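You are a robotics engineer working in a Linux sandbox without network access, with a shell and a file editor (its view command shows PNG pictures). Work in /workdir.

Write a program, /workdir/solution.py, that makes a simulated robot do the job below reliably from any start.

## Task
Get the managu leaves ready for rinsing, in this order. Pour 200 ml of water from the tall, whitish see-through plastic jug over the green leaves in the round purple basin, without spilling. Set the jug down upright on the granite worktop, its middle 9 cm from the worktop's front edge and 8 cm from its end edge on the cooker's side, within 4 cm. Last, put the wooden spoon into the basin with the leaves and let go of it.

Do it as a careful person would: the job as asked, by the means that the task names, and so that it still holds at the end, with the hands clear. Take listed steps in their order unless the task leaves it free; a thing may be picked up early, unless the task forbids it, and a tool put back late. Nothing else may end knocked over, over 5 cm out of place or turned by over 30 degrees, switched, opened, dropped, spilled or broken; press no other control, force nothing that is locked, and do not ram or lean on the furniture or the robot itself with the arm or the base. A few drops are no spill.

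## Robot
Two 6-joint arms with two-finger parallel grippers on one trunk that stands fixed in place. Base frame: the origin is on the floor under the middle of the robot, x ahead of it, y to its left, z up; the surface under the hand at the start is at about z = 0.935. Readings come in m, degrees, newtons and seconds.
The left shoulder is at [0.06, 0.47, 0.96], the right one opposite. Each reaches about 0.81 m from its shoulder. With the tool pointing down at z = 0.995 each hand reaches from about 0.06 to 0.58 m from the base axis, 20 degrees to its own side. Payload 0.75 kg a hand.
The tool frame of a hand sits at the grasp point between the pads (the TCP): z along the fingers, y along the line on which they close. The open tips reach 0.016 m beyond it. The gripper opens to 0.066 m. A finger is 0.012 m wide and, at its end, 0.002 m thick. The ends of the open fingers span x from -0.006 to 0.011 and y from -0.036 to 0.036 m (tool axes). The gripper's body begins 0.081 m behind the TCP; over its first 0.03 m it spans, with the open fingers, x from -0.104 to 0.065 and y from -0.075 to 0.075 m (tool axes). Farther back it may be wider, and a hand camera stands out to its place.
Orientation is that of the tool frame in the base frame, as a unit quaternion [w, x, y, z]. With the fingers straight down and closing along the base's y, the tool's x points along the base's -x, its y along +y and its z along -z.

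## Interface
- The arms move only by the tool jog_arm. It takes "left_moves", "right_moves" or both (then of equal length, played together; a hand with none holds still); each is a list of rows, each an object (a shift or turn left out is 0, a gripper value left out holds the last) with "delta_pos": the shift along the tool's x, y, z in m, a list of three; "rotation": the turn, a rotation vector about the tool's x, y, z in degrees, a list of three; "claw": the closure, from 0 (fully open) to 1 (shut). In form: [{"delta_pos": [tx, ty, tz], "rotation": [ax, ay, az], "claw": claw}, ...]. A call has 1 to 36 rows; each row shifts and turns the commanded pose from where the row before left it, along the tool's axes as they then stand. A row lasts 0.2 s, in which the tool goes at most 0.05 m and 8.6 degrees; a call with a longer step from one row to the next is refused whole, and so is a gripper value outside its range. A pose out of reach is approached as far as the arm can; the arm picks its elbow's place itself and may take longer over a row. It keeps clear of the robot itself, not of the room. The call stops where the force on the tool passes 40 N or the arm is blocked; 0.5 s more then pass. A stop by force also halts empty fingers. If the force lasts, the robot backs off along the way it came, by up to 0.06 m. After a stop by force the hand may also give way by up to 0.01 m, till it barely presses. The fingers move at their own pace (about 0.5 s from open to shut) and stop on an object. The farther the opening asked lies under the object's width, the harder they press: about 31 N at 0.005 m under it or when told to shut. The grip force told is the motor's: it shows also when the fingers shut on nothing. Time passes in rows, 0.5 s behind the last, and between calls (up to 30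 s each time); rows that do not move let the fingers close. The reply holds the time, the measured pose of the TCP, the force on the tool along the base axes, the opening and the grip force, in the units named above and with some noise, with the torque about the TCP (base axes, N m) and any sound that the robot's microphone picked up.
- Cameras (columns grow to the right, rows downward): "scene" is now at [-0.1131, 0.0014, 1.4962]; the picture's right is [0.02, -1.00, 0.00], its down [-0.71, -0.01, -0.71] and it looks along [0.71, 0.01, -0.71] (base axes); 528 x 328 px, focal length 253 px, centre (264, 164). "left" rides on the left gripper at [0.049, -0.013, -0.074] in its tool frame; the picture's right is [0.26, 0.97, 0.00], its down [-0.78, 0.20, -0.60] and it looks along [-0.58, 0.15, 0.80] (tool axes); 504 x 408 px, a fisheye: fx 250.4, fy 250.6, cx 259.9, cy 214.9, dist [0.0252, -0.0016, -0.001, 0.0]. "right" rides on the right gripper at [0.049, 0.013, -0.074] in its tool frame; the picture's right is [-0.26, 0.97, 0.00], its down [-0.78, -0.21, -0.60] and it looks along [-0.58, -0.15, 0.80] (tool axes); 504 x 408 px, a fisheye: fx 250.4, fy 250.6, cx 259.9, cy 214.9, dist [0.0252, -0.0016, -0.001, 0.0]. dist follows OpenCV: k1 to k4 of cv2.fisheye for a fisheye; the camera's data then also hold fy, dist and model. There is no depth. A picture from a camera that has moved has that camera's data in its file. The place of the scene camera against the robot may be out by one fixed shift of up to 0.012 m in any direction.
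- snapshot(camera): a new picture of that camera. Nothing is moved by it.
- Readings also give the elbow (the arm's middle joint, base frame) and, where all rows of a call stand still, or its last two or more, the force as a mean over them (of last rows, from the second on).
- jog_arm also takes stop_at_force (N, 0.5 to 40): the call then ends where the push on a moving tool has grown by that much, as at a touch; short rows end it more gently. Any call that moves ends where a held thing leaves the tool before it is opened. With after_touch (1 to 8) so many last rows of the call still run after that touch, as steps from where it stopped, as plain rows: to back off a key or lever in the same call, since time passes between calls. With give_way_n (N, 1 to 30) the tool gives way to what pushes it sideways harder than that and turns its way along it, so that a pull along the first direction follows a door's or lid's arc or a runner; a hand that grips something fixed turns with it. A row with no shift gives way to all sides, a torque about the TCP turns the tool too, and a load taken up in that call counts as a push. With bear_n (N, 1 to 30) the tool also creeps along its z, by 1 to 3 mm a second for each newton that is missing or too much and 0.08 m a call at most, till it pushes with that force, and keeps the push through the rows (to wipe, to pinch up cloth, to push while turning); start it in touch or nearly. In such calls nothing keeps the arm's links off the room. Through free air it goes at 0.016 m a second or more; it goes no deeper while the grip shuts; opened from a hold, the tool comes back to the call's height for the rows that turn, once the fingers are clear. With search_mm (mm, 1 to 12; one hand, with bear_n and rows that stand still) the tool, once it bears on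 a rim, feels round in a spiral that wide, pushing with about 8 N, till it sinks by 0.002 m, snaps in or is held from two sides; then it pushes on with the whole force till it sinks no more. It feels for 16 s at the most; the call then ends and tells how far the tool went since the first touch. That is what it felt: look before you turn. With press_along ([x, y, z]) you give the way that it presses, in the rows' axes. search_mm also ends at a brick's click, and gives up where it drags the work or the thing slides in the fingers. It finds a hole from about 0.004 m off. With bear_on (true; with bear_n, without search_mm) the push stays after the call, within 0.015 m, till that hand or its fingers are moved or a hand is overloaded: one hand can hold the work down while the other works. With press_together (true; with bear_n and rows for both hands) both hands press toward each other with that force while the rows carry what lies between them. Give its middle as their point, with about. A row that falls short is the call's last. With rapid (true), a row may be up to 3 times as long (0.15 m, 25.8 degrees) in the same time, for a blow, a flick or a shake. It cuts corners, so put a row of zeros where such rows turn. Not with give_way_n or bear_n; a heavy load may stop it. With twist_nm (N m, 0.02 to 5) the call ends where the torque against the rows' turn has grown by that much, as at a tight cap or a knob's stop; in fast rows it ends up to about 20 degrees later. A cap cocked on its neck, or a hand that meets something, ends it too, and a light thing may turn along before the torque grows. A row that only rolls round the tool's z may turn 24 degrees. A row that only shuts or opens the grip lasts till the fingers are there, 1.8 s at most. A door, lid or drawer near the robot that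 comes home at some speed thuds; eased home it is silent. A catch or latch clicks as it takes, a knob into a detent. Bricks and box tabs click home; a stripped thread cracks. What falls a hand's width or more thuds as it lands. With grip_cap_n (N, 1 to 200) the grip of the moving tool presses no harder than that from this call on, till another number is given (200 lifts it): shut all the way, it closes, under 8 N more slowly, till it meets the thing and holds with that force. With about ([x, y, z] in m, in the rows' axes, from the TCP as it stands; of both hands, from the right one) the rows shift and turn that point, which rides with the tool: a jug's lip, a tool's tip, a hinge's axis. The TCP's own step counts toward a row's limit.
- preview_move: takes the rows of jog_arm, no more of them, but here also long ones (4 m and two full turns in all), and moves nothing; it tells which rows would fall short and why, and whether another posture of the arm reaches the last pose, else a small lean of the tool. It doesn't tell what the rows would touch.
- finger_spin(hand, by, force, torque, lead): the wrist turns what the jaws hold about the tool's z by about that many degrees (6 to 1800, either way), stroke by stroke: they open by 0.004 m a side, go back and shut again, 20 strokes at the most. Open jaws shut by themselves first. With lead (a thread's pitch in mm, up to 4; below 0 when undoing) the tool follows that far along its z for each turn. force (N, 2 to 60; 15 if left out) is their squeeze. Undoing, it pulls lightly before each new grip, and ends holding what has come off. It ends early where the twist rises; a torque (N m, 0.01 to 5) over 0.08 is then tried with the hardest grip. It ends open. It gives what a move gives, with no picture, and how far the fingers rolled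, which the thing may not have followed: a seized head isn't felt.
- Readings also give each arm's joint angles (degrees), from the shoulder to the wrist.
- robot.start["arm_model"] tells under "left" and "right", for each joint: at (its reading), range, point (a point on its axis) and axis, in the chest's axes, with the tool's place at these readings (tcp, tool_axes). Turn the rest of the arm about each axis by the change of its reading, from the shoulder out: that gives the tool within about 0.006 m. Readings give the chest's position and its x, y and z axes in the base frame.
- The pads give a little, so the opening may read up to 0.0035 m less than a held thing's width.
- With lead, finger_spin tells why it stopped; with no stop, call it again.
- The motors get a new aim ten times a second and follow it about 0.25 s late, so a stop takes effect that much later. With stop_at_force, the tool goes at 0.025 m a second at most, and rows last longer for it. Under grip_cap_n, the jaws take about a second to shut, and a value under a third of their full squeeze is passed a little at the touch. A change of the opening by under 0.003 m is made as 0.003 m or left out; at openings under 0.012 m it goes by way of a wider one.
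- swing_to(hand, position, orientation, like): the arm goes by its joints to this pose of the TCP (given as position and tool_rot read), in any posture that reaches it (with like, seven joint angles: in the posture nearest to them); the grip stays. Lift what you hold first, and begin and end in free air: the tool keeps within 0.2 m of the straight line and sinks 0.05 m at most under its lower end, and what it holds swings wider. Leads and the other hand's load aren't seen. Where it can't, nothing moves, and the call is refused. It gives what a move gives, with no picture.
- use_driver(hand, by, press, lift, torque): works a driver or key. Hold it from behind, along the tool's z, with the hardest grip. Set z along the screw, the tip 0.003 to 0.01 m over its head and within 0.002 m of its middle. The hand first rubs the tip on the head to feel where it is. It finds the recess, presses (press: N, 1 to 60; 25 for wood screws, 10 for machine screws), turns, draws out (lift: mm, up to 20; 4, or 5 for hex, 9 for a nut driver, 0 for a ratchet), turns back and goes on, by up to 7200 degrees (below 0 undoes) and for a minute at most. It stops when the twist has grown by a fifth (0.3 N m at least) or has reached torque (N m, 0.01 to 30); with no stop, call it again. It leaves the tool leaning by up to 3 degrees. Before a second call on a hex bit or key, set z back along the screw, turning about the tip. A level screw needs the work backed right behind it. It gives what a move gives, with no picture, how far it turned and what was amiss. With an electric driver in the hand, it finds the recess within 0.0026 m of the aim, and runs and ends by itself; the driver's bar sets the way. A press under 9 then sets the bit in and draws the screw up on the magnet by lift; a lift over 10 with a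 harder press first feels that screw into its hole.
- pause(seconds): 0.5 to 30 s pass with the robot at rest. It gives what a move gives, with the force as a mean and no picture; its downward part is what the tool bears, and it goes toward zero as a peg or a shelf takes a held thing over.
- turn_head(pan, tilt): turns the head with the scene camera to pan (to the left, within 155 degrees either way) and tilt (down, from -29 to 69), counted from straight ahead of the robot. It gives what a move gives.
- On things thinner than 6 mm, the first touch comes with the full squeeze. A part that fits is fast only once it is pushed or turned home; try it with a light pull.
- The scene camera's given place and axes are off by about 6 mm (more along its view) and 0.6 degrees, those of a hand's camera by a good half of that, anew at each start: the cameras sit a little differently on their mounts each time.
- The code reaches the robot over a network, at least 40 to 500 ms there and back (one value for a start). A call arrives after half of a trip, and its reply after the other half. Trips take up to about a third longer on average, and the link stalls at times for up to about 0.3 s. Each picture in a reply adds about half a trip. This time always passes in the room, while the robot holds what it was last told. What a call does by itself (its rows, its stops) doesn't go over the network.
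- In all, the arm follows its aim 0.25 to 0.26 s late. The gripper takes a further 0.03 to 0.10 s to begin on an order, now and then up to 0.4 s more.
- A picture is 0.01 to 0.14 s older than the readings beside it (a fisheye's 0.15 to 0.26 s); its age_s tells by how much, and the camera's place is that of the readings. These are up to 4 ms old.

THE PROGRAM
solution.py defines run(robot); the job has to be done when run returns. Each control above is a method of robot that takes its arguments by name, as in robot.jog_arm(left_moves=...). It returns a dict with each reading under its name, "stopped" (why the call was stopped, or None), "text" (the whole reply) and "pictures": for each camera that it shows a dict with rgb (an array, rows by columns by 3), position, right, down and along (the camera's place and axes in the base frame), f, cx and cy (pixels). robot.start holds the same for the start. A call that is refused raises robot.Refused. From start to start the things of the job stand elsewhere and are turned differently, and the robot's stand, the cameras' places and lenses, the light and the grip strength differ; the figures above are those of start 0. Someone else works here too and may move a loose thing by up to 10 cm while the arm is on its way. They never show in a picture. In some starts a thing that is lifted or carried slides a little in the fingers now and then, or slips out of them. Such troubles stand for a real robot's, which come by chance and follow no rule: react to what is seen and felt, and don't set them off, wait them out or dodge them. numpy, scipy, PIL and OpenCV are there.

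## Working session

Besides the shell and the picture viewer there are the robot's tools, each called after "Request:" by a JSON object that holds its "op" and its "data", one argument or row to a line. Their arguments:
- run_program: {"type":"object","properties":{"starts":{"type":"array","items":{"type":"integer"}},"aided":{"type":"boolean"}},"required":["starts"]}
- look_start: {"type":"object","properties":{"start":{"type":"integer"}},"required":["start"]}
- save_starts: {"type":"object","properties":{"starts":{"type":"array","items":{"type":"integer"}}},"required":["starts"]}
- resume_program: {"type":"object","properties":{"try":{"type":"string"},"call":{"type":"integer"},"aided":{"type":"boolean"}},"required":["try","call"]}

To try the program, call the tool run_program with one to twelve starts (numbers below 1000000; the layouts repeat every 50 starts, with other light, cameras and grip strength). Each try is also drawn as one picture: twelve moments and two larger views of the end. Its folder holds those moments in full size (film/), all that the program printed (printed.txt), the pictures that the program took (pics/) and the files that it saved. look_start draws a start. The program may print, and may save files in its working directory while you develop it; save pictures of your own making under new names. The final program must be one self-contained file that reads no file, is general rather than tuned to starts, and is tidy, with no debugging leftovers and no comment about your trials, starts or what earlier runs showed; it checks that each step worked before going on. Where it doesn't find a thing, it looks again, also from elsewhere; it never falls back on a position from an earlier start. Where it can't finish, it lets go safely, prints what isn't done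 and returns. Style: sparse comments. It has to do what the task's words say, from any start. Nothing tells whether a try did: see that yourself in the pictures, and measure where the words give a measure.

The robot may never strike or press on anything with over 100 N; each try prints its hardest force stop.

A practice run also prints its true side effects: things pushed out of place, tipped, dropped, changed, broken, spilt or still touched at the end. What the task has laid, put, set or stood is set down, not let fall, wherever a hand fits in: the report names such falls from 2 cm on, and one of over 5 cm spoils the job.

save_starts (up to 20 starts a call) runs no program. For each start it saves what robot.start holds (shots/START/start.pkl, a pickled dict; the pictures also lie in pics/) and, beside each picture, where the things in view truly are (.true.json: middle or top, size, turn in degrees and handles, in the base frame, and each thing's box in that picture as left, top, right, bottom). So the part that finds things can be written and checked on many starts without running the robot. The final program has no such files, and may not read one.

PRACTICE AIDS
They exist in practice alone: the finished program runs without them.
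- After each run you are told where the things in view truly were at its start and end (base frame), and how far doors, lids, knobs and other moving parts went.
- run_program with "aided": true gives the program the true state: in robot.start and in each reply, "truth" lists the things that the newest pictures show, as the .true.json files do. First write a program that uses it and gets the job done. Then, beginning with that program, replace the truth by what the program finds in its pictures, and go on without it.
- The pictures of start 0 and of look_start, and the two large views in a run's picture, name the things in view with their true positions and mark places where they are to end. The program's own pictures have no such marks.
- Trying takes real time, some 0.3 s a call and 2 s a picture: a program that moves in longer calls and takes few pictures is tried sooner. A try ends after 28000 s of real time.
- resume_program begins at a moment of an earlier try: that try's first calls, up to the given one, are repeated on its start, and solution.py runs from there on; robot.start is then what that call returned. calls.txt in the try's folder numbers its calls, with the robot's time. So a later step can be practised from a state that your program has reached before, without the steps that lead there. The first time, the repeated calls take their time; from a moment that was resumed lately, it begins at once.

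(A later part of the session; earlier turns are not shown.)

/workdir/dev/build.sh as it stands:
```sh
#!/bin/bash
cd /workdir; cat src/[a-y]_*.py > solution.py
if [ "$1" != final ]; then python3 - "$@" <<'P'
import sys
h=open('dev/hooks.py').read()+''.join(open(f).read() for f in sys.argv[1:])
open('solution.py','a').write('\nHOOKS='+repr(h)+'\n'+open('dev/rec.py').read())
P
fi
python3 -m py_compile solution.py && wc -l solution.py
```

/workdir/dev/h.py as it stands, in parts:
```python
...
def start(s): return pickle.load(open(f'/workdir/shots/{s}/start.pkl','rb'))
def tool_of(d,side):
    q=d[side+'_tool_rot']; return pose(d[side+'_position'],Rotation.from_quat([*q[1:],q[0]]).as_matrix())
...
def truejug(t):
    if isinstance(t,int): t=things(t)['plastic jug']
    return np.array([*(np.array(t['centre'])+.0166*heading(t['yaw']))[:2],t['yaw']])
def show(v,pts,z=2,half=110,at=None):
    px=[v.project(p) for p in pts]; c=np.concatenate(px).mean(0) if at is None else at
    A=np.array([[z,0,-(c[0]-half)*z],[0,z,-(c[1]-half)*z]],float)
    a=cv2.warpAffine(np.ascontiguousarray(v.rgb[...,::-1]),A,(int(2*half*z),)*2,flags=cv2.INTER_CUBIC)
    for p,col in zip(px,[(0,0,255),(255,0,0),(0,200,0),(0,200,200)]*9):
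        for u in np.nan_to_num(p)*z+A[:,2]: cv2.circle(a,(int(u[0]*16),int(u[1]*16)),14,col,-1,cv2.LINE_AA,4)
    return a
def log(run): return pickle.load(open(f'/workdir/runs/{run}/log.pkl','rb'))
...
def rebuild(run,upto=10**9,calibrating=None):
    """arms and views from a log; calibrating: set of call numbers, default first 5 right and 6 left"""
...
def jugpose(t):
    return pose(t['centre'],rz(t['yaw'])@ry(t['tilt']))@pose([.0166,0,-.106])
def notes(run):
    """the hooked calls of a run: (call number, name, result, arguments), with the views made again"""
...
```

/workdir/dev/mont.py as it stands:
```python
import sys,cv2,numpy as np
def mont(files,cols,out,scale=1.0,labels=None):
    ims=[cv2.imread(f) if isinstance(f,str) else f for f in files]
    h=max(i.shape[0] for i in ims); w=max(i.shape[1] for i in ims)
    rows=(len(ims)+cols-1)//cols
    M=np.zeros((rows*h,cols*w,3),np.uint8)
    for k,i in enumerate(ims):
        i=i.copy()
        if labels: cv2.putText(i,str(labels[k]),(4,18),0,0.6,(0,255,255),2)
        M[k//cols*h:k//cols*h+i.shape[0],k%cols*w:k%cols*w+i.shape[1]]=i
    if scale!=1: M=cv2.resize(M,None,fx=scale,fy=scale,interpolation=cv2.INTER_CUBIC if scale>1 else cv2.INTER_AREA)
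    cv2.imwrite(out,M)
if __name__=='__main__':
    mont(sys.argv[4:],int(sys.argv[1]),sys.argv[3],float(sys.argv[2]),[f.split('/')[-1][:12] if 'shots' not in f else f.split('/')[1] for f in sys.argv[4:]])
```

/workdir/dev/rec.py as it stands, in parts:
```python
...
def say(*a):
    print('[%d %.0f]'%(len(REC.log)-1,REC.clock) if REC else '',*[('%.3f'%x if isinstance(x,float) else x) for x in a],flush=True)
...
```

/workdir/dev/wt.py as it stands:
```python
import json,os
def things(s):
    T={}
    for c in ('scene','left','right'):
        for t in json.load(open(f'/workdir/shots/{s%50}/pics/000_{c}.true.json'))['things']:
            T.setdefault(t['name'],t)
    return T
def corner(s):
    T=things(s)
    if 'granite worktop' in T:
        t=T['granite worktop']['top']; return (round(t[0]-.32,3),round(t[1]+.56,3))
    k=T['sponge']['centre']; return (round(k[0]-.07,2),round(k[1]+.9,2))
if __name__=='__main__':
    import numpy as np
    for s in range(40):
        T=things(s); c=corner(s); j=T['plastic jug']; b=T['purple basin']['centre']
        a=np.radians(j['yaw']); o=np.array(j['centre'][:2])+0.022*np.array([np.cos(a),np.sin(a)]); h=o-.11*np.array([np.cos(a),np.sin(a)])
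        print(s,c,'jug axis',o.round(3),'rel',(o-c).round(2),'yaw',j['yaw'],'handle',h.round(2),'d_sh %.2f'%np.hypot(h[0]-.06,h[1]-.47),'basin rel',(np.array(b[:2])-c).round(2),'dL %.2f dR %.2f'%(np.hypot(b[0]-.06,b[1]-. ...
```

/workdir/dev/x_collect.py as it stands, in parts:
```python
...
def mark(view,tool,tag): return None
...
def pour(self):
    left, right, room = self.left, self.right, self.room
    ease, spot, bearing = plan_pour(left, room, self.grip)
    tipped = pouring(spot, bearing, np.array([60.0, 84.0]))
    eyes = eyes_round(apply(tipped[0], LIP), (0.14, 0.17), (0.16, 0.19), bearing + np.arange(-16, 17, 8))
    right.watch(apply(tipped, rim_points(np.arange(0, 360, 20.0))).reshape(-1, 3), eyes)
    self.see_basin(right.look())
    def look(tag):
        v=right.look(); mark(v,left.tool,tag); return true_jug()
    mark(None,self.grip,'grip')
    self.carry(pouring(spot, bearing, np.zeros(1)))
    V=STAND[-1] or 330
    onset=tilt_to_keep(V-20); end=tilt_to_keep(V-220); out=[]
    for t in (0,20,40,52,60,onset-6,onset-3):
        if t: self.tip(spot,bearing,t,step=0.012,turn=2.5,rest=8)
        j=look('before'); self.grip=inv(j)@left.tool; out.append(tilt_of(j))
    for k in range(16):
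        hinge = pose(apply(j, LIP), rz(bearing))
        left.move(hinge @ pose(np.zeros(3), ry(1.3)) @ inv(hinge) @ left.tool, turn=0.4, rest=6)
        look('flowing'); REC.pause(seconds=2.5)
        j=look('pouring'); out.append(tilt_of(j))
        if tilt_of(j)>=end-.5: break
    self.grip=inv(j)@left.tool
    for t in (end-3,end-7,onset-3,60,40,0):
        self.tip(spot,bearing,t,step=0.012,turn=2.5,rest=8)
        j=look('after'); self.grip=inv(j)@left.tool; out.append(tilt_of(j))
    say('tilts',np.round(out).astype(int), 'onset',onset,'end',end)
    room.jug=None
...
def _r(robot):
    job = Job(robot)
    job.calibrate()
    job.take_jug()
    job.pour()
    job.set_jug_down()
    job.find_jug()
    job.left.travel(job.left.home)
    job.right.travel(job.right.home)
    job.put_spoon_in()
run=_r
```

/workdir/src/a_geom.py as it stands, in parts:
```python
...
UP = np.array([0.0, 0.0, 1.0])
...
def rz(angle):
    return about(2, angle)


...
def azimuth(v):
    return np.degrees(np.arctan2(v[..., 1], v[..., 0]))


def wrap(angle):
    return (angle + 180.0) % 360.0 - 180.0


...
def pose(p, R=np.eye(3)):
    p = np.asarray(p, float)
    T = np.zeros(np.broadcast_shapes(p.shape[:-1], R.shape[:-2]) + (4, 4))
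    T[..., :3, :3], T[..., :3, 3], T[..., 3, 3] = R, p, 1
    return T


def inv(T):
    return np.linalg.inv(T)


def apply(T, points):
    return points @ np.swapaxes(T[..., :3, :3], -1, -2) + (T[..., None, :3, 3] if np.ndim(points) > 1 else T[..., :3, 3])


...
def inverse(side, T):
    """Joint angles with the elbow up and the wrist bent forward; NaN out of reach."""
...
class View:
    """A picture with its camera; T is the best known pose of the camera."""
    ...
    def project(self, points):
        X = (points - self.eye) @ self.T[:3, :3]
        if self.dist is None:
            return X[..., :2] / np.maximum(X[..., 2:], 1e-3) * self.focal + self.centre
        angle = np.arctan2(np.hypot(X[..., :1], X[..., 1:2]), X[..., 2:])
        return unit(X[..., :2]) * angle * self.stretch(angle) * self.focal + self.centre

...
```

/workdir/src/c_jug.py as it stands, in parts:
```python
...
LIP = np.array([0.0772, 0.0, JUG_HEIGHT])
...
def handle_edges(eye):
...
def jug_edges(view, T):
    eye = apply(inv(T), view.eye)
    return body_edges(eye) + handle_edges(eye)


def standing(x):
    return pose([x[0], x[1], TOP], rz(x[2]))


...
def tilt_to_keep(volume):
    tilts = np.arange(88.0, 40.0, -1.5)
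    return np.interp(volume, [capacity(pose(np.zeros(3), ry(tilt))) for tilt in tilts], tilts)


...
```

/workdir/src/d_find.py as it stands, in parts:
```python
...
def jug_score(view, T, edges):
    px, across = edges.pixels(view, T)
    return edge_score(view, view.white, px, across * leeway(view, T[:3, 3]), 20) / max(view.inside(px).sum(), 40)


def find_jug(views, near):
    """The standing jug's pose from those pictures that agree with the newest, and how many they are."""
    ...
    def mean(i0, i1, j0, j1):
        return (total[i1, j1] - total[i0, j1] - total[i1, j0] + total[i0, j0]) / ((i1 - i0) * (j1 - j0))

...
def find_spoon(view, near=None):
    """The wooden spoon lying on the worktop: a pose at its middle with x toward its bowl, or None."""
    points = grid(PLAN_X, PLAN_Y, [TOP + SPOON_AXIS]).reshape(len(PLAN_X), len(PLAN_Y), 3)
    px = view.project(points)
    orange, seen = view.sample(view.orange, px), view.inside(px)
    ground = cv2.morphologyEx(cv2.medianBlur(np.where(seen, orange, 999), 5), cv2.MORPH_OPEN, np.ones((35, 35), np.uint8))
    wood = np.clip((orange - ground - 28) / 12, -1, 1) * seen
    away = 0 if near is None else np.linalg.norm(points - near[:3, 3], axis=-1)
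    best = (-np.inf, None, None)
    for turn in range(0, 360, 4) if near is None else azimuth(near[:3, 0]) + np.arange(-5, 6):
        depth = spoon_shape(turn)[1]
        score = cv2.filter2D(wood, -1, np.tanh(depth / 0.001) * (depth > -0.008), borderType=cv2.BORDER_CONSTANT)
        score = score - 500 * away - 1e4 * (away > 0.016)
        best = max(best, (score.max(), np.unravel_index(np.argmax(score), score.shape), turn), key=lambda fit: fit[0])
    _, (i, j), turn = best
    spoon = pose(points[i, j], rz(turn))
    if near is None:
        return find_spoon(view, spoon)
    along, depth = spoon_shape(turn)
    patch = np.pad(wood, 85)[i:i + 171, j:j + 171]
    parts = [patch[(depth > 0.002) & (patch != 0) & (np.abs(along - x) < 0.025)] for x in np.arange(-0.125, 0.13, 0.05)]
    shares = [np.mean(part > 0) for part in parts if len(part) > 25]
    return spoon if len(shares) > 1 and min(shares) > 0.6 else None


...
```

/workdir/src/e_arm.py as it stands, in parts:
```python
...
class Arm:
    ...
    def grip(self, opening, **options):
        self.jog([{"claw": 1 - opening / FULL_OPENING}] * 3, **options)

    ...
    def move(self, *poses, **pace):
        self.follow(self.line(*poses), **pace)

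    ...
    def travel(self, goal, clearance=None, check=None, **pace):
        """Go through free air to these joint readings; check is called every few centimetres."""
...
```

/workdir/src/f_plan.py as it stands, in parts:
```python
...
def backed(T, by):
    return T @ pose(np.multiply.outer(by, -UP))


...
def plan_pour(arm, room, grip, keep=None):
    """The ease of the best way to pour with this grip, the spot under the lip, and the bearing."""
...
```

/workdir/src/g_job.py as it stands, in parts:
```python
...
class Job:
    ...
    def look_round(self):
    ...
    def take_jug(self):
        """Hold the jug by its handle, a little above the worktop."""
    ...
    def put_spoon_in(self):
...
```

View /tmp/a.png

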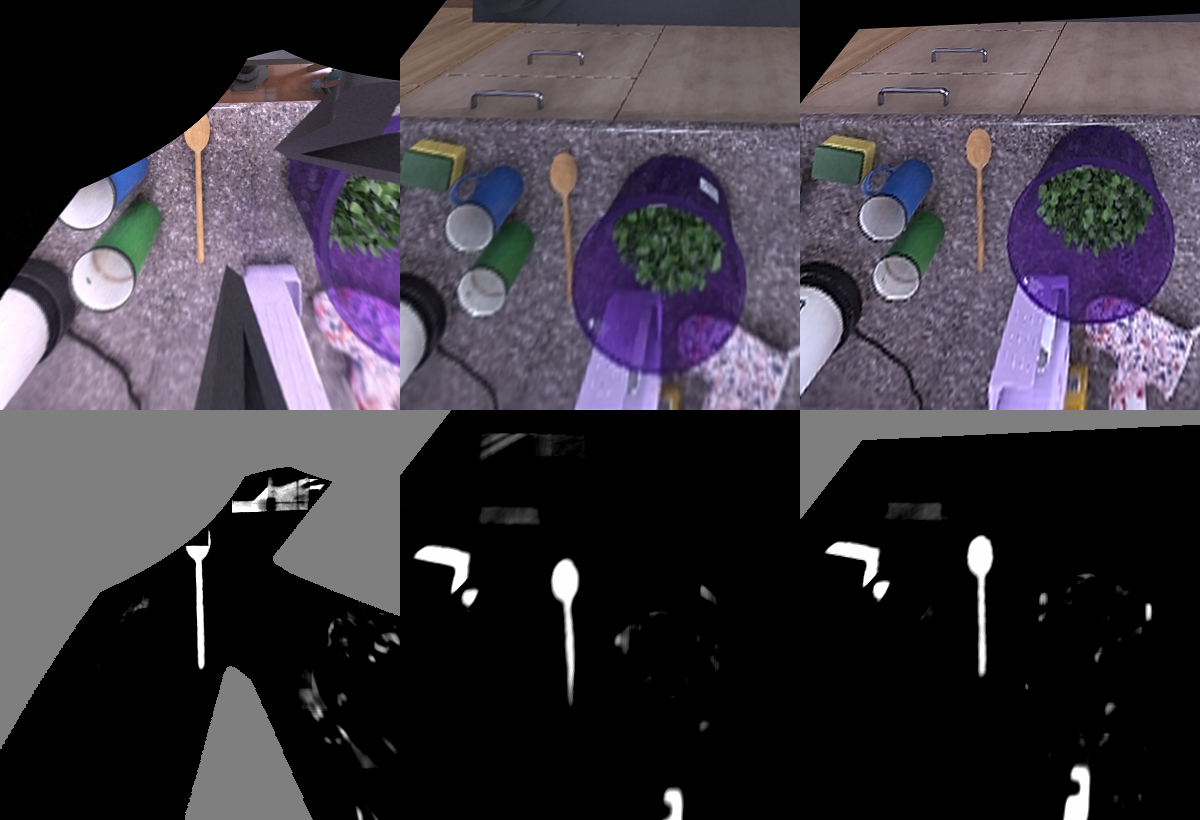

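```bash
cd /workdir; python3 - <<'E'
def sub(f,a,b):
    s=open(f).read(); assert a in s,(f,a); open(f,'w').write(s.replace(a,b,1))
f='src/d_find.py'
sub(f,"""    ground = cv2.morphologyEx(cv2.medianBlur(np.where(seen, orange, 999), 5), cv2.MORPH_OPEN, np.ones((35, 35), np.uint8))
    wood = np.clip((orange - ground - 28) / 12, -1, 1) * seen
""","""    orange = np.clip(np.where(seen, orange, np.median(orange[seen])) + 128, 0, 255)
    wood = np.clip((orange - cv2.medianBlur(orange.astype(np.uint8), 61) - 25) / 12, -1, 1) * seen
""")
sub(f,"min(shares) > 0.6 else None","min(shares) > 0.35 and np.mean(shares) > 0.75 else None")
E
cat > dev/t.py <<'E'
exec(open('/workdir/dev/h.py').read())
A,V,L=rebuild('014_start0',calibrating={3,5,7,9,11,129,131,133})
def sp(T): return None if T is None else (T[:2,3],round(azimuth(T[:3,0])))
for i in (5,135,141):
    v=V[i]; S=find_spoon(v); print(i,sp(S),sp(find_spoon(v,pose([.443,-.251,.941],rz(182)))))
E=[]
for s in range(40):
    v=View(start(s)['pictures']['scene']); S=find_spoon(v); t=things(s)['wooden spoon']
    if S is None: print(s,'none')
    else: E.append([*((S[:2,3]-t['centre'][:2])*1000),wrap(azimuth(S[:3,0])-t['yaw'])])
print(np.abs(E).max(0))
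E
python3 dev/t.py; python3 - <<'E'
s=open('/workdir/dev/x_collect.py').read()
s=s.replace("tilt_to_keep(V-20); end=tilt_to_keep(V-220)","tilt_to_keep(V-70); end=tilt_to_keep(V-265)")
s=s.replace("    job.put_spoon_in()\n","    try: job.put_spoon_in()\n    except Trouble as e:\n        say('TROUBLE',str(e)); job.right.grip(.03); job.right.move(backed(job.right.tool,.05)); job.right.travel(job.right.home,job.empty_clearance); job.put_spoon_in()\n")
s=s.replace("    job.take_jug()\n","    try: job.take_jug()\n    except Trouble as e:\n        say('TROUBLE',str(e)); job.left.grip(.04); job.left.move(backed(job.left.tool,.05)); job.look_round(); job.find_jug(); job.take_jug()\n")
s=s.replace("    mark(None,self.grip,'grip')\n","    mark(None,self.grip,'grip')\n    ease, spot, bearing = plan_pour(left, room, self.grip, bearing)\n")
open('/workdir/dev/x_collect.py','w').write(s)
E
dev/build.sh dev/x_collect.py; python3 dev/feas.py 0 0 2>&1 | cut -c1-150 | head -14
```

```text
5 (array([ 0.448, -0.252]), -179) (array([ 0.448, -0.252]), -179)
135 (array([ 0.448, -0.252]), -178) (array([ 0.446, -0.252]), -178)
141 (array([ 0.538, -0.258]), -179) None
[24. 12.  1.]
1582 solution.py
0 yaw -86 w 0.95/0.97  | spoon 1.12 0.00 -30 0  3s
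1 yaw -176 w 1.00/1.00  | spoon 0.71 -0.10 0 0  8s
2 yaw -11 w -0.85/1.00 TURN 0.91 to -51 at [ 0.03 -0.03] gz -0.96 | spoon 0.71 -0.10 0 0  6s
3 yaw 157 w 0.74/1.00  | spoon 1.00 0.04 0 14  8s
4 yaw 10 w -6.60/1.00 TURN 0.88 to -50 at [ 0.13 -0.03] gz -0.96 | spoon 1.21 0.02 0 0  6s
5 yaw -19 w 0.59/0.97  | spoon 1.04 0.02 -30 0  2s
6 yaw -89 w 0.97/0.97  | spoon 1.09 -0.13 29 0  2s
7 yaw 11 w -6.60/0.85 TURN 0.67 to -39 at [ 0.12 -0.  ] gz -0.87 | spoon 0.59 -0.10 -10 0  9s
8 yaw 81 w -6.60/0.97 TURN 0.70 to -179 at [0.07 0.01] gz -0.87 | spoon 0.75 0.02 0 14 SHIFT -29 2s
9 yaw -124 w 1.00/1.00  | spoon 1.26 0.02 -10 0  8s
10 yaw 9 w -1.53/1.00 TURN 0.90 to -41 at [0.12 0.03] gz -0.96 | spoon 1.22 0.04 0 0  7s
11 yaw -72 w 0.97/0.97  | spoon 1.26 0.02 -19 0  3s
12 yaw -89 w 0.49/0.95 TURN 0.88 to -59 at [ 0.   -0.02] gz -0.96 | spoon 0.80 -0.08 -10 0 SHIFT -14 2s
13 yaw 176 w -6.60/1.00 TURN 0.91 to 176 at [0.08 0.01] gz -0.96 | spoon 1.04 -0.14 40 0  8s
```

Request:
{"op": "run_program", "data": {
  "starts": [1,2,7,9],
  "aided": true
}}

```text
start 1: the program ran to its end; ended at 81 s after 54 calls; force stops 0; side effects: jug is still touched; picture: runs/015_start1/film.png
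truly, at the start (base frame, m): plastic jug middle [0.439, 0.196, 1.041], turned -176.0 degrees; purple basin middle [0.425, -0.081, 0.993], turned 102.0 degrees; wooden spoon middle [0.45, -0.3, 0.943], turned 180.0 degrees; enamel mug middle [0.4, -0.45, 0.975], turned -140.0 degrees; sponge middle [0.36, -0.57, 0.951]; enamel mug middle [0.53, -0.43, 0.975], turned -60.0 degrees; cereal bowl middle [0.41, -0.71, 0.969], turned -180.0 degrees; kettle switch middle [0.583, -0.697, 0.973], turned to 0.0 degrees (shut 0.0, open 14.0); kettle lid middle [0.681, -0.645, 1.15], turned to -0.0 degrees (shut 0.0, open 82.0); small burner cap middle [0.451, 0.738, 0.83], turned 180.0 degrees; front right ring knob middle [0.317, 0.69, 0.767], turned to 0.0 degrees (shut 0.0, open 160.0)
truly, at the end (base frame, m): plastic jug middle [0.447, 0.199, 1.052], turned -176.0 degrees; purple basin middle [0.425, -0.081, 0.993], turned 102.0 degrees; wooden spoon middle [0.45, -0.3, 0.943], turned 180.0 degrees; oven mitt middle [0.725, 0.007, 0.954]; clear plastic tub middle [0.846, 0.244, 0.956], turned -179.0 degrees; fruit print beaker middle [0.848, 0.003, 1.013], turned -174.0 degrees; small plastic cup middle [0.646, -0.16, 0.986], turned 180.0 degrees; cutlery caddy middle [0.71, -0.168, 1.007], turned -180.0 degrees; enamel mug middle [0.53, -0.43, 0.975], turned -60.0 degrees; enamel mug middle [0.4, -0.45, 0.975], turned -140.0 degrees
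truly, parts that move: kettle switch turns from 0 (shut) to 14 (open) degrees: 0 at the start, 0 to 0 on the way, 0 at the end; kettle lid turns from 0 (shut) to 82 (open) degrees: -0 at the start, -0 to -0 on the way, -0 at the end; front right ring knob turns from 0 (shut) to 160 (open) degrees: 0 at the start, 0 to 0 on the way, 0 at the end; top counter drawer slides from 0 (shut) to 400 (open) mm: 0 at the start, 0 to 0 on the way, 0 at the end
[1 0] find_basin err [-0.027  0.002]
[24 46] find_jug (0.4192 0.1963 0.9397 y-176.0 t0.1) n6 true(0.422 0.195 0.935 y-176 t0)
[24 46] standing water 384.418
[25 46] find_corner [0.286 0.346 0.935]
[25 46] calibrate L [-0.  -0.3 -0.   1.7  1.  -0.3] R [ 0.   0.2  0.1  0.6  4.  -3.8]
[27 50] find_basin err [-0.001  0.002]
[48 74] grip left 0.0123
[50 77] find_held (0.4271 0.1982 0.9490 y-176.8 t2.4) expected (0.4231 0.2016 0.9504 y-176.5 t1.6) true(0.430 0.197 0.943 y-176 t1)
[52 80] find_basin err None
[53 80] find_basin err [-0.027  0.001]
[53 80] plan_carry 0.05 (0.4393 0.1540 0.9600 y-100.0 t0.0)
Traceback (most recent call last):
  File "solution.py", line 885, in jog
    return self.note(self.robot.jog_arm(**{self.side + "_moves": rows}, **options))
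                     ~~~~~~~~~~~~~~~~~~^^^^^^^^^^^^^^^^^^^^^^^^^^^^^^^^^^^^^^^^^^^
  File "solution.py", line 1542, in f
    d=getattr(s.r,name)(**kw); s.log.append((name,kw,d)); s.see(d); return d
Refused: row 21 steps farther than a row can; nothing moved
Refused: row 21 steps farther than a row can; nothing moved
[53 80] end cpu 12.052

start 2: the program ran to its end; ended at 461 s after 198 calls; force stops 0; side effects: none; picture: runs/015_start2/film.png
truly, at the start (base frame, m): plastic jug middle [0.389, 0.277, 1.041], turned -11.0 degrees; purple basin middle [0.424, -0.047, 0.993], turned -82.0 degrees; wooden spoon middle [0.45, -0.25, 0.943], turned 180.0 degrees; sponge middle [0.36, -0.52, 0.951]; enamel mug middle [0.4, -0.4, 0.975], turned -140.0 degrees; cereal bowl middle [0.41, -0.66, 0.969], turned -180.0 degrees; enamel mug middle [0.53, -0.38, 0.975], turned -60.0 degrees; kettle switch middle [0.583, -0.647, 0.973], turned to 0.0 degrees (shut 0.0, open 14.0); kettle lid middle [0.681, -0.595, 1.15], turned to -0.0 degrees (shut 0.0, open 82.0); kettle middle [0.68, -0.623, 1.049], turned -90.0 degrees
truly, at the end (base frame, m): plastic jug middle [0.379, 0.319, 1.041], turned -74.0 degrees; purple basin middle [0.424, -0.047, 0.993], turned -82.0 degrees; wooden spoon middle [0.361, -0.049, 1.029], turned 0.0 degrees; sponge middle [0.36, -0.52, 0.951]; enamel mug middle [0.4, -0.4, 0.975], turned -140.0 degrees; cereal bowl middle [0.41, -0.66, 0.969], turned -180.0 degrees; enamel mug middle [0.53, -0.38, 0.975], turned -60.0 degrees; kettle switch middle [0.583, -0.647, 0.973], turned to 0.0 degrees (shut 0.0, open 14.0); kettle lid middle [0.681, -0.595, 1.15], turned to -0.0 degrees (shut 0.0, open 82.0); kettle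 middle [0.68, -0.623, 1.049], turned -90.0 degrees; kettle base middle [0.68, -0.592, 0.946], turned -90.0 degrees
truly, parts that move: kettle switch turns from 0 (shut) to 14 (open) degrees: 0 at the start, 0 to 0 on the way, 0 at the end; kettle lid turns from 0 (shut) to 82 (open) degrees: -0 at the start, -0 to -0 on the way, -0 at the end; top counter drawer slides from 0 (shut) to 400 (open) mm: 0 at the start, 0 to 0 on the way, 0 at the end
[1 0] find_basin err [-0.011  0.006]
[24 57] find_jug (0.4107 0.2715 0.9366 y-9.5 t0.3) n6 true(0.405 0.274 0.935 y-11 t0)
[24 57] standing water 370.739
[25 57] find_corner [0.294 0.384 0.935]
[25 57] calibrate L [-0.  -0.2  0.1 -3.9 -0.2  1.5] R [-1.   0.1 -0.1  2.1 -0.3  2.3]
[25 57] plan_turn 0.91 (0.4107 0.2715 0.9600 y-49.5 t0.0)
[40 85] grip left 0.0038
[53 116] find_jug (0.4144 0.2716 0.9375 y-51.9 t0.4) n3 true(0.411 0.275 0.935 y-53 t0)
[53 116] standing water 365.631
[56 121] find_basin err [ 0.003 -0.   ]
[80 158] grip left 0.0125
[82 161] find_held (0.4014 0.2824 0.9645 y-55.0 t6.2) expected (0.4067 0.2771 0.9635 y-52.0 t3.5) true(0.404 0.281 0.952 y-53 t5)
[84 165] find_basin err [ 0.003 -0.   ]
[150 314] tilts [ 1 17 38 52 59 65 67 68 69 71 72 73 74 75 77 78 80 77 73 67 60 41  2] onset 70.623 end 79.357
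[153 323] find_held (0.3937 0.2935 0.9602 y-66.9 t2.0) expected (0.3838 0.2948 0.9558 y-69.9 t0.7) true(0.387 0.300 0.952 y-70 t2)
[155 327] find_held (0.3884 0.2901 0.9549 y-69.6 t1.4) expected (0.3873 0.2971 0.9481 y-69.6 t0.2) true(0.384 0.301 0.945 y-72 t0)
[157 331] find_held (0.3876 0.2991 0.9411 y-70.1 t0.8) expected (0.3931 0.2953 0.9453 y-70.2 t2.8) true(0.383 0.306 0.933 y-74 t1)
[166 353] find_jug (0.3856 0.2995 0.9376 y-73.1 t0.2) n3 true(0.384 0.303 0.935 y-74 t0)
[166 353] standing water 138.089
[170 369] find_spoon (0.4500 -0.2460 0.9410 y180.0 t0.0) true [[0.45, -0.25, 0.943], 180.0]
[170 369] find_spoon (0.4500 -0.2460 0.9410 y180.0 t0.0) true [[0.45, -0.25, 0.943], 180.0]
[177 386] find_spoon (0.4520 -0.2560 0.9410 y180.0 t0.0) true [[0.45, -0.25, 0.943], 180.0]
[177 386] find_spoon (0.4520 -0.2560 0.9410 y180.0 t0.0) true [[0.45, -0.25, 0.943], 180.0]
[179 395] find_basin err [-0.002 -0.01 ]
[179 395] plan_spoon 0.63 [-0.174  0.    -0.985 -0.122 -0.     0.01 ] None
[184 420] find_spoon (0.4500 -0.2560 0.9410 y180.0 t0.0) true [[0.45, -0.25, 0.943], 180.0]
[188 429] grip right 0.0114
[198 461] end cpu 43.431

start 7: the program ran to its end; ended at 365 s after 186 calls; force stops 0; side effects: none; picture: runs/015_start7/film.png
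truly, at the start (base frame, m): plastic jug middle [0.531, 0.245, 1.041], turned 11.0 degrees; purple basin middle [0.458, -0.1, 0.993], turned -95.0 degrees; wooden spoon middle [0.5, -0.3, 0.943], turned 180.0 degrees; enamel mug middle [0.45, -0.45, 0.975], turned -140.0 degrees; sponge middle [0.41, -0.57, 0.951]; enamel mug middle [0.58, -0.43, 0.975], turned -60.0 degrees; cereal bowl middle [0.46, -0.71, 0.969], turned -180.0 degrees; kettle switch middle [0.633, -0.697, 0.973], turned to 0.0 degrees (shut 0.0, open 14.0)
truly, at the end (base frame, m): plastic jug middle [0.433, 0.276, 1.041], turned -80.0 degrees; purple basin middle [0.458, -0.1, 0.993], turned -95.0 degrees; wooden spoon middle [0.465, -0.147, 1.025], turned 97.0 degrees; enamel mug middle [0.45, -0.45, 0.975], turned -140.0 degrees; sponge middle [0.41, -0.57, 0.951]; enamel mug middle [0.58, -0.43, 0.975], turned -60.0 degrees; cereal bowl middle [0.46, -0.71, 0.969], turned -180.0 degrees; kettle switch middle [0.633, -0.697, 0.973], turned to 0.0 degrees (shut 0.0, open 14.0)
truly, parts that move: kettle switch turns from 0 (shut) to 14 (open) degrees: 0 at the start, 0 to 0 on the way, 0 at the end; kettle lid turns from 0 (shut) to 82 (open) degrees: -0 at the start, -0 to -0 on the way, -0 at the end; top counter drawer slides from 0 (shut) to 400 (open) mm: 0 at the start, 0 to 0 on the way, 0 at the end
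[1 0] find_basin err [-0.016  0.001]
[24 45] find_jug (0.5512 0.2472 0.9347 y10.8 t0.2) n6 true(0.547 0.248 0.935 y11 t0)
[24 45] standing water None
[25 45] find_corner [0.346 0.346 0.935]
[25 45] calibrate L [-0.  -0.   0.1 -0.3 -0.1  0.1] R [-0.3  0.  -0.  -0.2  0.1  0.7]
[25 45] plan_turn 0.72 (0.4960 0.2660 0.9600 y-39.2 t0.0)
[37 62] grip left 0.0029
[50 88] find_jug (0.5021 0.2717 0.9361 y-40.5 t0.1) n3 true(0.499 0.273 0.935 y-41 t0)
[50 88] standing water 333.025
[53 92] find_basin err None
[54 92] find_basin err [-0.017  0.002]
[69 111] grip left 0.012
[71 114] find_held (0.4916 0.2782 0.9573 y-41.5 t4.4) expected (0.4938 0.2764 0.9572 y-40.3 t3.6) true(0.496 0.276 0.948 y-41 t4)
[73 117] find_basin err [0.001 0.002]
[135 229] tilts [ 3 18 39 51 60 65 69 70 71 73 74 75 77 78 79 81 80 73 69 60 41  1] onset 71.912 end 81.243
[138 237] find_held (0.4417 0.2512 0.9532 y-79.6 t0.1) expected (0.4374 0.2551 0.9490 y-79.6 t1.3) true(0.439 0.256 0.948 y-79 t1)
[140 239] find_held (0.4368 0.2563 0.9487 y-79.8 t1.3) expected (0.4366 0.2578 0.9459 y-79.6 t0.3) true(0.435 0.261 0.941 y-79 t1)
[142 243] find_held (0.4387 0.2580 0.9415 y-81.0 t2.2) expected (0.4385 0.2566 0.9435 y-80.5 t1.9) true(0.435 0.266 0.931 y-80 t3)
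[151 264] find_jug (0.4382 0.2572 0.9364 y147.3 t0.2) n2 true(0.436 0.260 0.935 y-80 t0)
[151 264] standing water 121.190
[153 269] find_jug (0.4381 0.2573 0.9364 y-79.1 t0.2) n2 true(0.436 0.260 0.935 y-80 t0)
[153 269] standing water 120.550
[155 276] find_jug (0.4380 0.2580 0.9365 y-79.5 t0.3) n5 true(0.436 0.260 0.935 y-80 t0)
[155 276] standing water 120.550
[159 288] find_spoon (0.4960 -0.3020 0.9410 y180.0 t0.0) true [[0.5, -0.3, 0.943], 180.0]
[159 288] find_spoon (0.4960 -0.3020 0.9410 y180.0 t0.0) true [[0.5, -0.3, 0.943], 180.0]
[166 303] find_spoon (0.5000 -0.3040 0.9410 y179.0 t0.0) true [[0.5, -0.3, 0.943], 180.0]
[166 303] find_spoon (0.5000 -0.3040 0.9410 y179.0 t0.0) true [[0.5, -0.3, 0.943], 180.0]
[168 310] find_basin err [ 0.001 -0.01 ]
[168 310] plan_spoon 0.75 [-0.174  0.    -0.985 -0.122 -0.     0.01 ] None
[175 336] find_spoon (0.4980 -0.3040 0.9410 y179.0 t0.0) true [[0.5, -0.3, 0.943], 180.0]
[179 343] grip right 0.0109
[186 364] end cpu 52.086

start 9: the program ran to its end; ended at 239 s after 139 calls; force stops 0; side effects: jug is still touched; jug does not stay where it was left; picture: runs/015_start9/film.png
truly, at the start (base frame, m): plastic jug middle [0.482, 0.253, 1.041], turned -124.0 degrees; purple basin middle [0.423, -0.049, 0.993], turned -99.0 degrees; wooden spoon middle [0.45, -0.3, 0.943], turned 180.0 degrees; enamel mug middle [0.4, -0.45, 0.975], turned -140.0 degrees; sponge middle [0.36, -0.57, 0.951]; enamel mug middle [0.53, -0.43, 0.975], turned -60.0 degrees; cereal bowl middle [0.41, -0.71, 0.969], turned -180.0 degrees; kettle switch middle [0.583, -0.697, 0.973], turned to 0.0 degrees (shut 0.0, open 14.0); kettle lid middle [0.681, -0.645, 1.15], turned to -0.0 degrees (shut 0.0, open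 82.0); small burner cap middle [0.451, 0.738, 0.83], turned 180.0 degrees; front right ring knob middle [0.317, 0.69, 0.767], turned to 0.0 degrees (shut 0.0, open 160.0); kettle middle [0.68, -0.673, 1.049], turned -90.0 degrees
truly, at the end (base frame, m): plastic jug middle [0.465, 0.207, 1.08], turned -100.0 degrees; purple basin middle [0.423, -0.049, 0.993], turned -99.0 degrees; wooden spoon middle [0.45, -0.3, 0.943], turned 180.0 degrees; small plastic cup middle [0.646, -0.16, 0.986], turned 180.0 degrees; clear plastic tub middle [0.846, 0.244, 0.956], turned -179.0 degrees; oven mitt middle [0.725, 0.007, 0.954]; cutlery caddy middle [0.71, -0.168, 1.007], turned -180.0 degrees
truly, parts that move: kettle switch turns from 0 (shut) to 14 (open) degrees: 0 at the start, 0 to 0 on the way, 0 at the end; kettle lid turns from 0 (shut) to 82 (open) degrees: -0 at the start, -0 to -0 on the way, -0 at the end; front right ring knob turns from 0 (shut) to 160 (open) degrees: 0 at the start, 0 to 0 on the way, 0 at the end; top counter drawer slides from 0 (shut) to 400 (open) mm: 0 at the start, 0 to 0 on the way, 0 at the end
[1 0] find_basin err [-0.015  0.003]
[24 47] find_jug (0.4768 0.2378 0.9385 y133.5 t0.2) n6 true(0.473 0.239 0.935 y-124 t0)
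[24 47] standing water None
[25 47] find_corner [0.298 0.334 0.935]
[25 47] calibrate L [ 0.  -0.   0.1 -3.5 -1.1 -3.1] R [-0.1  0.   0.1 -1.1  1.5 -0.8]
[25 47] plan_turn 0.91 (0.4480 0.2540 0.9600 y163.5 t0.0)
[35 61] grip left 0.0038
[48 85] find_jug (0.4486 0.2506 0.9393 y-95.2 t0.2) n3 true(0.445 0.252 0.935 y-96 t0)
[48 85] standing water 299.235
[51 89] find_basin err [-0.001  0.001]
[65 105] grip left 0.0127
[67 108] find_held (0.4509 0.2618 0.9483 y-95.0 t3.5) expected (0.4482 0.2564 0.9545 y-95.0 t3.0) true(0.449 0.258 0.943 y-96 t3)
[69 113] find_basin err [0.002 0.004]
[139 238] tilts [ 1 19 39 52 59 67 71 72 73 74 75 77 78 79 81 82 83 85 81 77 71 60 41 14] onset 73.301 end 83.513
[139 238] plan_carry -0.42 (0.3840 0.2471 0.9600 y-120.0 t0.0)
Traceback (most recent call last):
  File "solution.py", line 1578, in run
    try: _run(REC)
         ~~~~^^^^^
  File "<string>", line 63, in _r
  File "solution.py", line 1429, in set_jug_down
    hover = self.carry(shifted(goals[ease > min(0.8, ease.max() - 0.1)], HOVER * UP))
  File "solution.py", line 1376, in carry
    raise Trouble("there is no free way for the jug")
<run_path>.Trouble: there is no free way for the jug
<run_path>.Trouble: there is no free way for the jug
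[139 238] end cpu 16.331
```

```bash
cd /workdir; cat > dev/t.py <<'E'
exec(open('/workdir/dev/h.py').read())
N=notes('015_start9')
i,n,r,a=[x for x in N if x[1]=='find_jug'][0]
views=a[0]; T=standing(truejug(views[0].truth['plastic jug'])); T[:3,3]=r[0][:3,3]
mont([show(v,[apply(r[0],handle_edges(apply(inv(r[0]),v.eye)).points)],z=1.6,half=110,at=v.project(apply(T,UP*.14))) for v in views],3,'/tmp/a.png')
place=r[0][:3,3]
for v in views:
    ys=np.arange(0,360,4.); sc=[jug_score(v,pose(place,rz(y)),jug_edges(v,pose(place,rz(y)))) for y in ys]
    print(v.eye,wrap(ys[np.argmax(sc)]),np.round([max(sc),sc[59],sc[33],min(sc)],2))
L=log('015_start9')
for i,(n,kw,d) in enumerate(L):
    if i>=127 and n=='jog_arm':
        t={x['name']:x for x in d['truth']}['plastic jug']; T=tool_of(d,'left'); print(i,d['left_opening'],t['centre'],t['yaw'],t['tilt'],inverse('left',T).round(),d['stopped'])
mont([L[i][2]['pictures']['right']['rgb'][...,::-1] for i in (70,72,137,139) if L[i][0]=='snapshot'],3,'/tmp/b.png')
E
python3 dev/t.py
```

```text
[0.3287 0.3183 1.2553] -120.0 [0.82 0.81 0.75 0.33]
[0.3082 0.2325 1.3095] -120.0 [0.84 0.83 0.76 0.32]
[0.2277 0.2188 1.3088] -120.0 [0.72 0.71 0.66 0.32]
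[0.2576 0.353  1.3178] -124.0 [0.89 0.89 0.85 0.47]
[0.3839 0.375  1.3083] 80.0 [0.97 0.95 0.96 0.49]
[0.4686 0.4761 1.3077] -124.0 [0.99 0.99 0.95 0.48]
128 0.0116 [0.455, 0.097, 1.183] -108.0 81 [ 56.   3.  82. -72.  31.  -2.] None
130 0.0116 [0.453, 0.114, 1.185] -100.0 77 [ 57.   3.  82. -77.  39.   6.] None
132 0.0113 [0.453, 0.114, 1.175] -100.0 71 [ 56.   1.  86. -81.  37.  18.] None
134 0.0113 [0.457, 0.137, 1.156] -101.0 60 [ 51.  -5.  97. -92.  32.  40.] None
136 0.0113 [0.468, 0.185, 1.133] -100.0 41 [  39.  -12.  112. -119.   27.   88.] None
138 0.0113 [0.465, 0.207, 1.08] -100.0 14 [  28.   -9.  133. -155.   46.  168.] None
```

View /tmp/a.png

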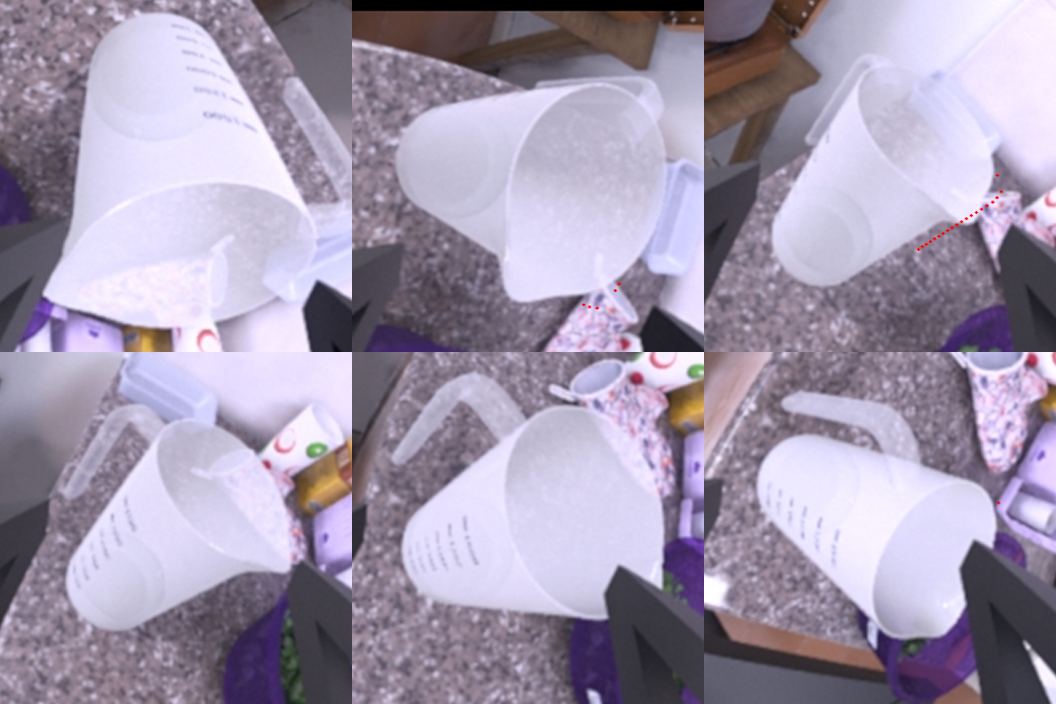

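View /tmp/b.png

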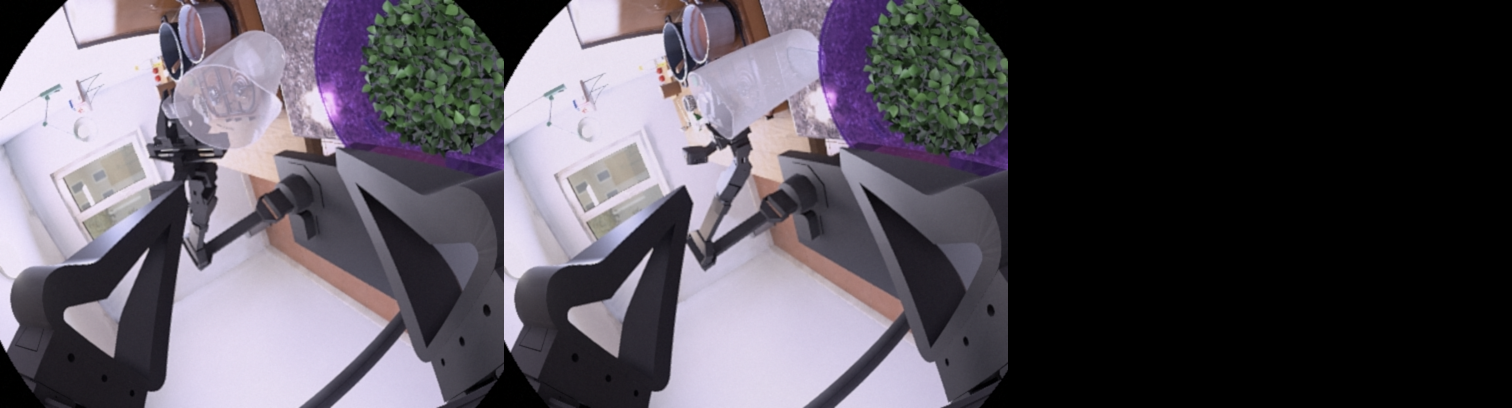

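```bash
cd /workdir; cat > dev/wdata.py <<'E'
exec(open('/workdir/dev/h.py').read())
def pourdata(run):
    N=notes(run); grip=[a[1] for i,n,r,a in N if n=='mark' and a[2]=='grip'][0]
    return grip,[(i,*a) for i,n,r,a in N if n=='mark' and a[0] is not None]
RUNS={'014_start0':(384,232),'015_start2':(367,138),'015_start7':(333,120),'015_start9':(299,None)}
E
cat > dev/t.py <<'E'
exec(open('/workdir/dev/wdata.py').read())
ims=[]
for run in RUNS:
    grip,D=pourdata(run); P=[d for d in D if d[3]=='pouring']; row=[];row2=[]
    for i,v,tool,tag in (D[5],P[len(P)//2],P[-2],P[-1],[d for d in D if d[3]=='after'][2]):
        T=jugpose(v.truth['plastic jug']); c=v.project(apply(T,UP*.19))
        row.append(show(v,[c[None]*np.nan+np.zeros((1,1))@np.ones((1,2)) if 0 else apply(T,LIP)[None]],z=1.5,half=100,at=c))
        rgb=v.rgb; v.rgb=np.dstack([np.clip(v.tint*2+140,0,255).astype(np.uint8)]*3); row2.append(show(v,[apply(T,LIP)[None]],z=1.5,half=100,at=c)); v.rgb=rgb
    ims+=row[:3]+row2[:1]+row2[2:3]
mont(ims,5,'/tmp/a.png')
E
python3 dev/t.py
```

```text
(no output)
```

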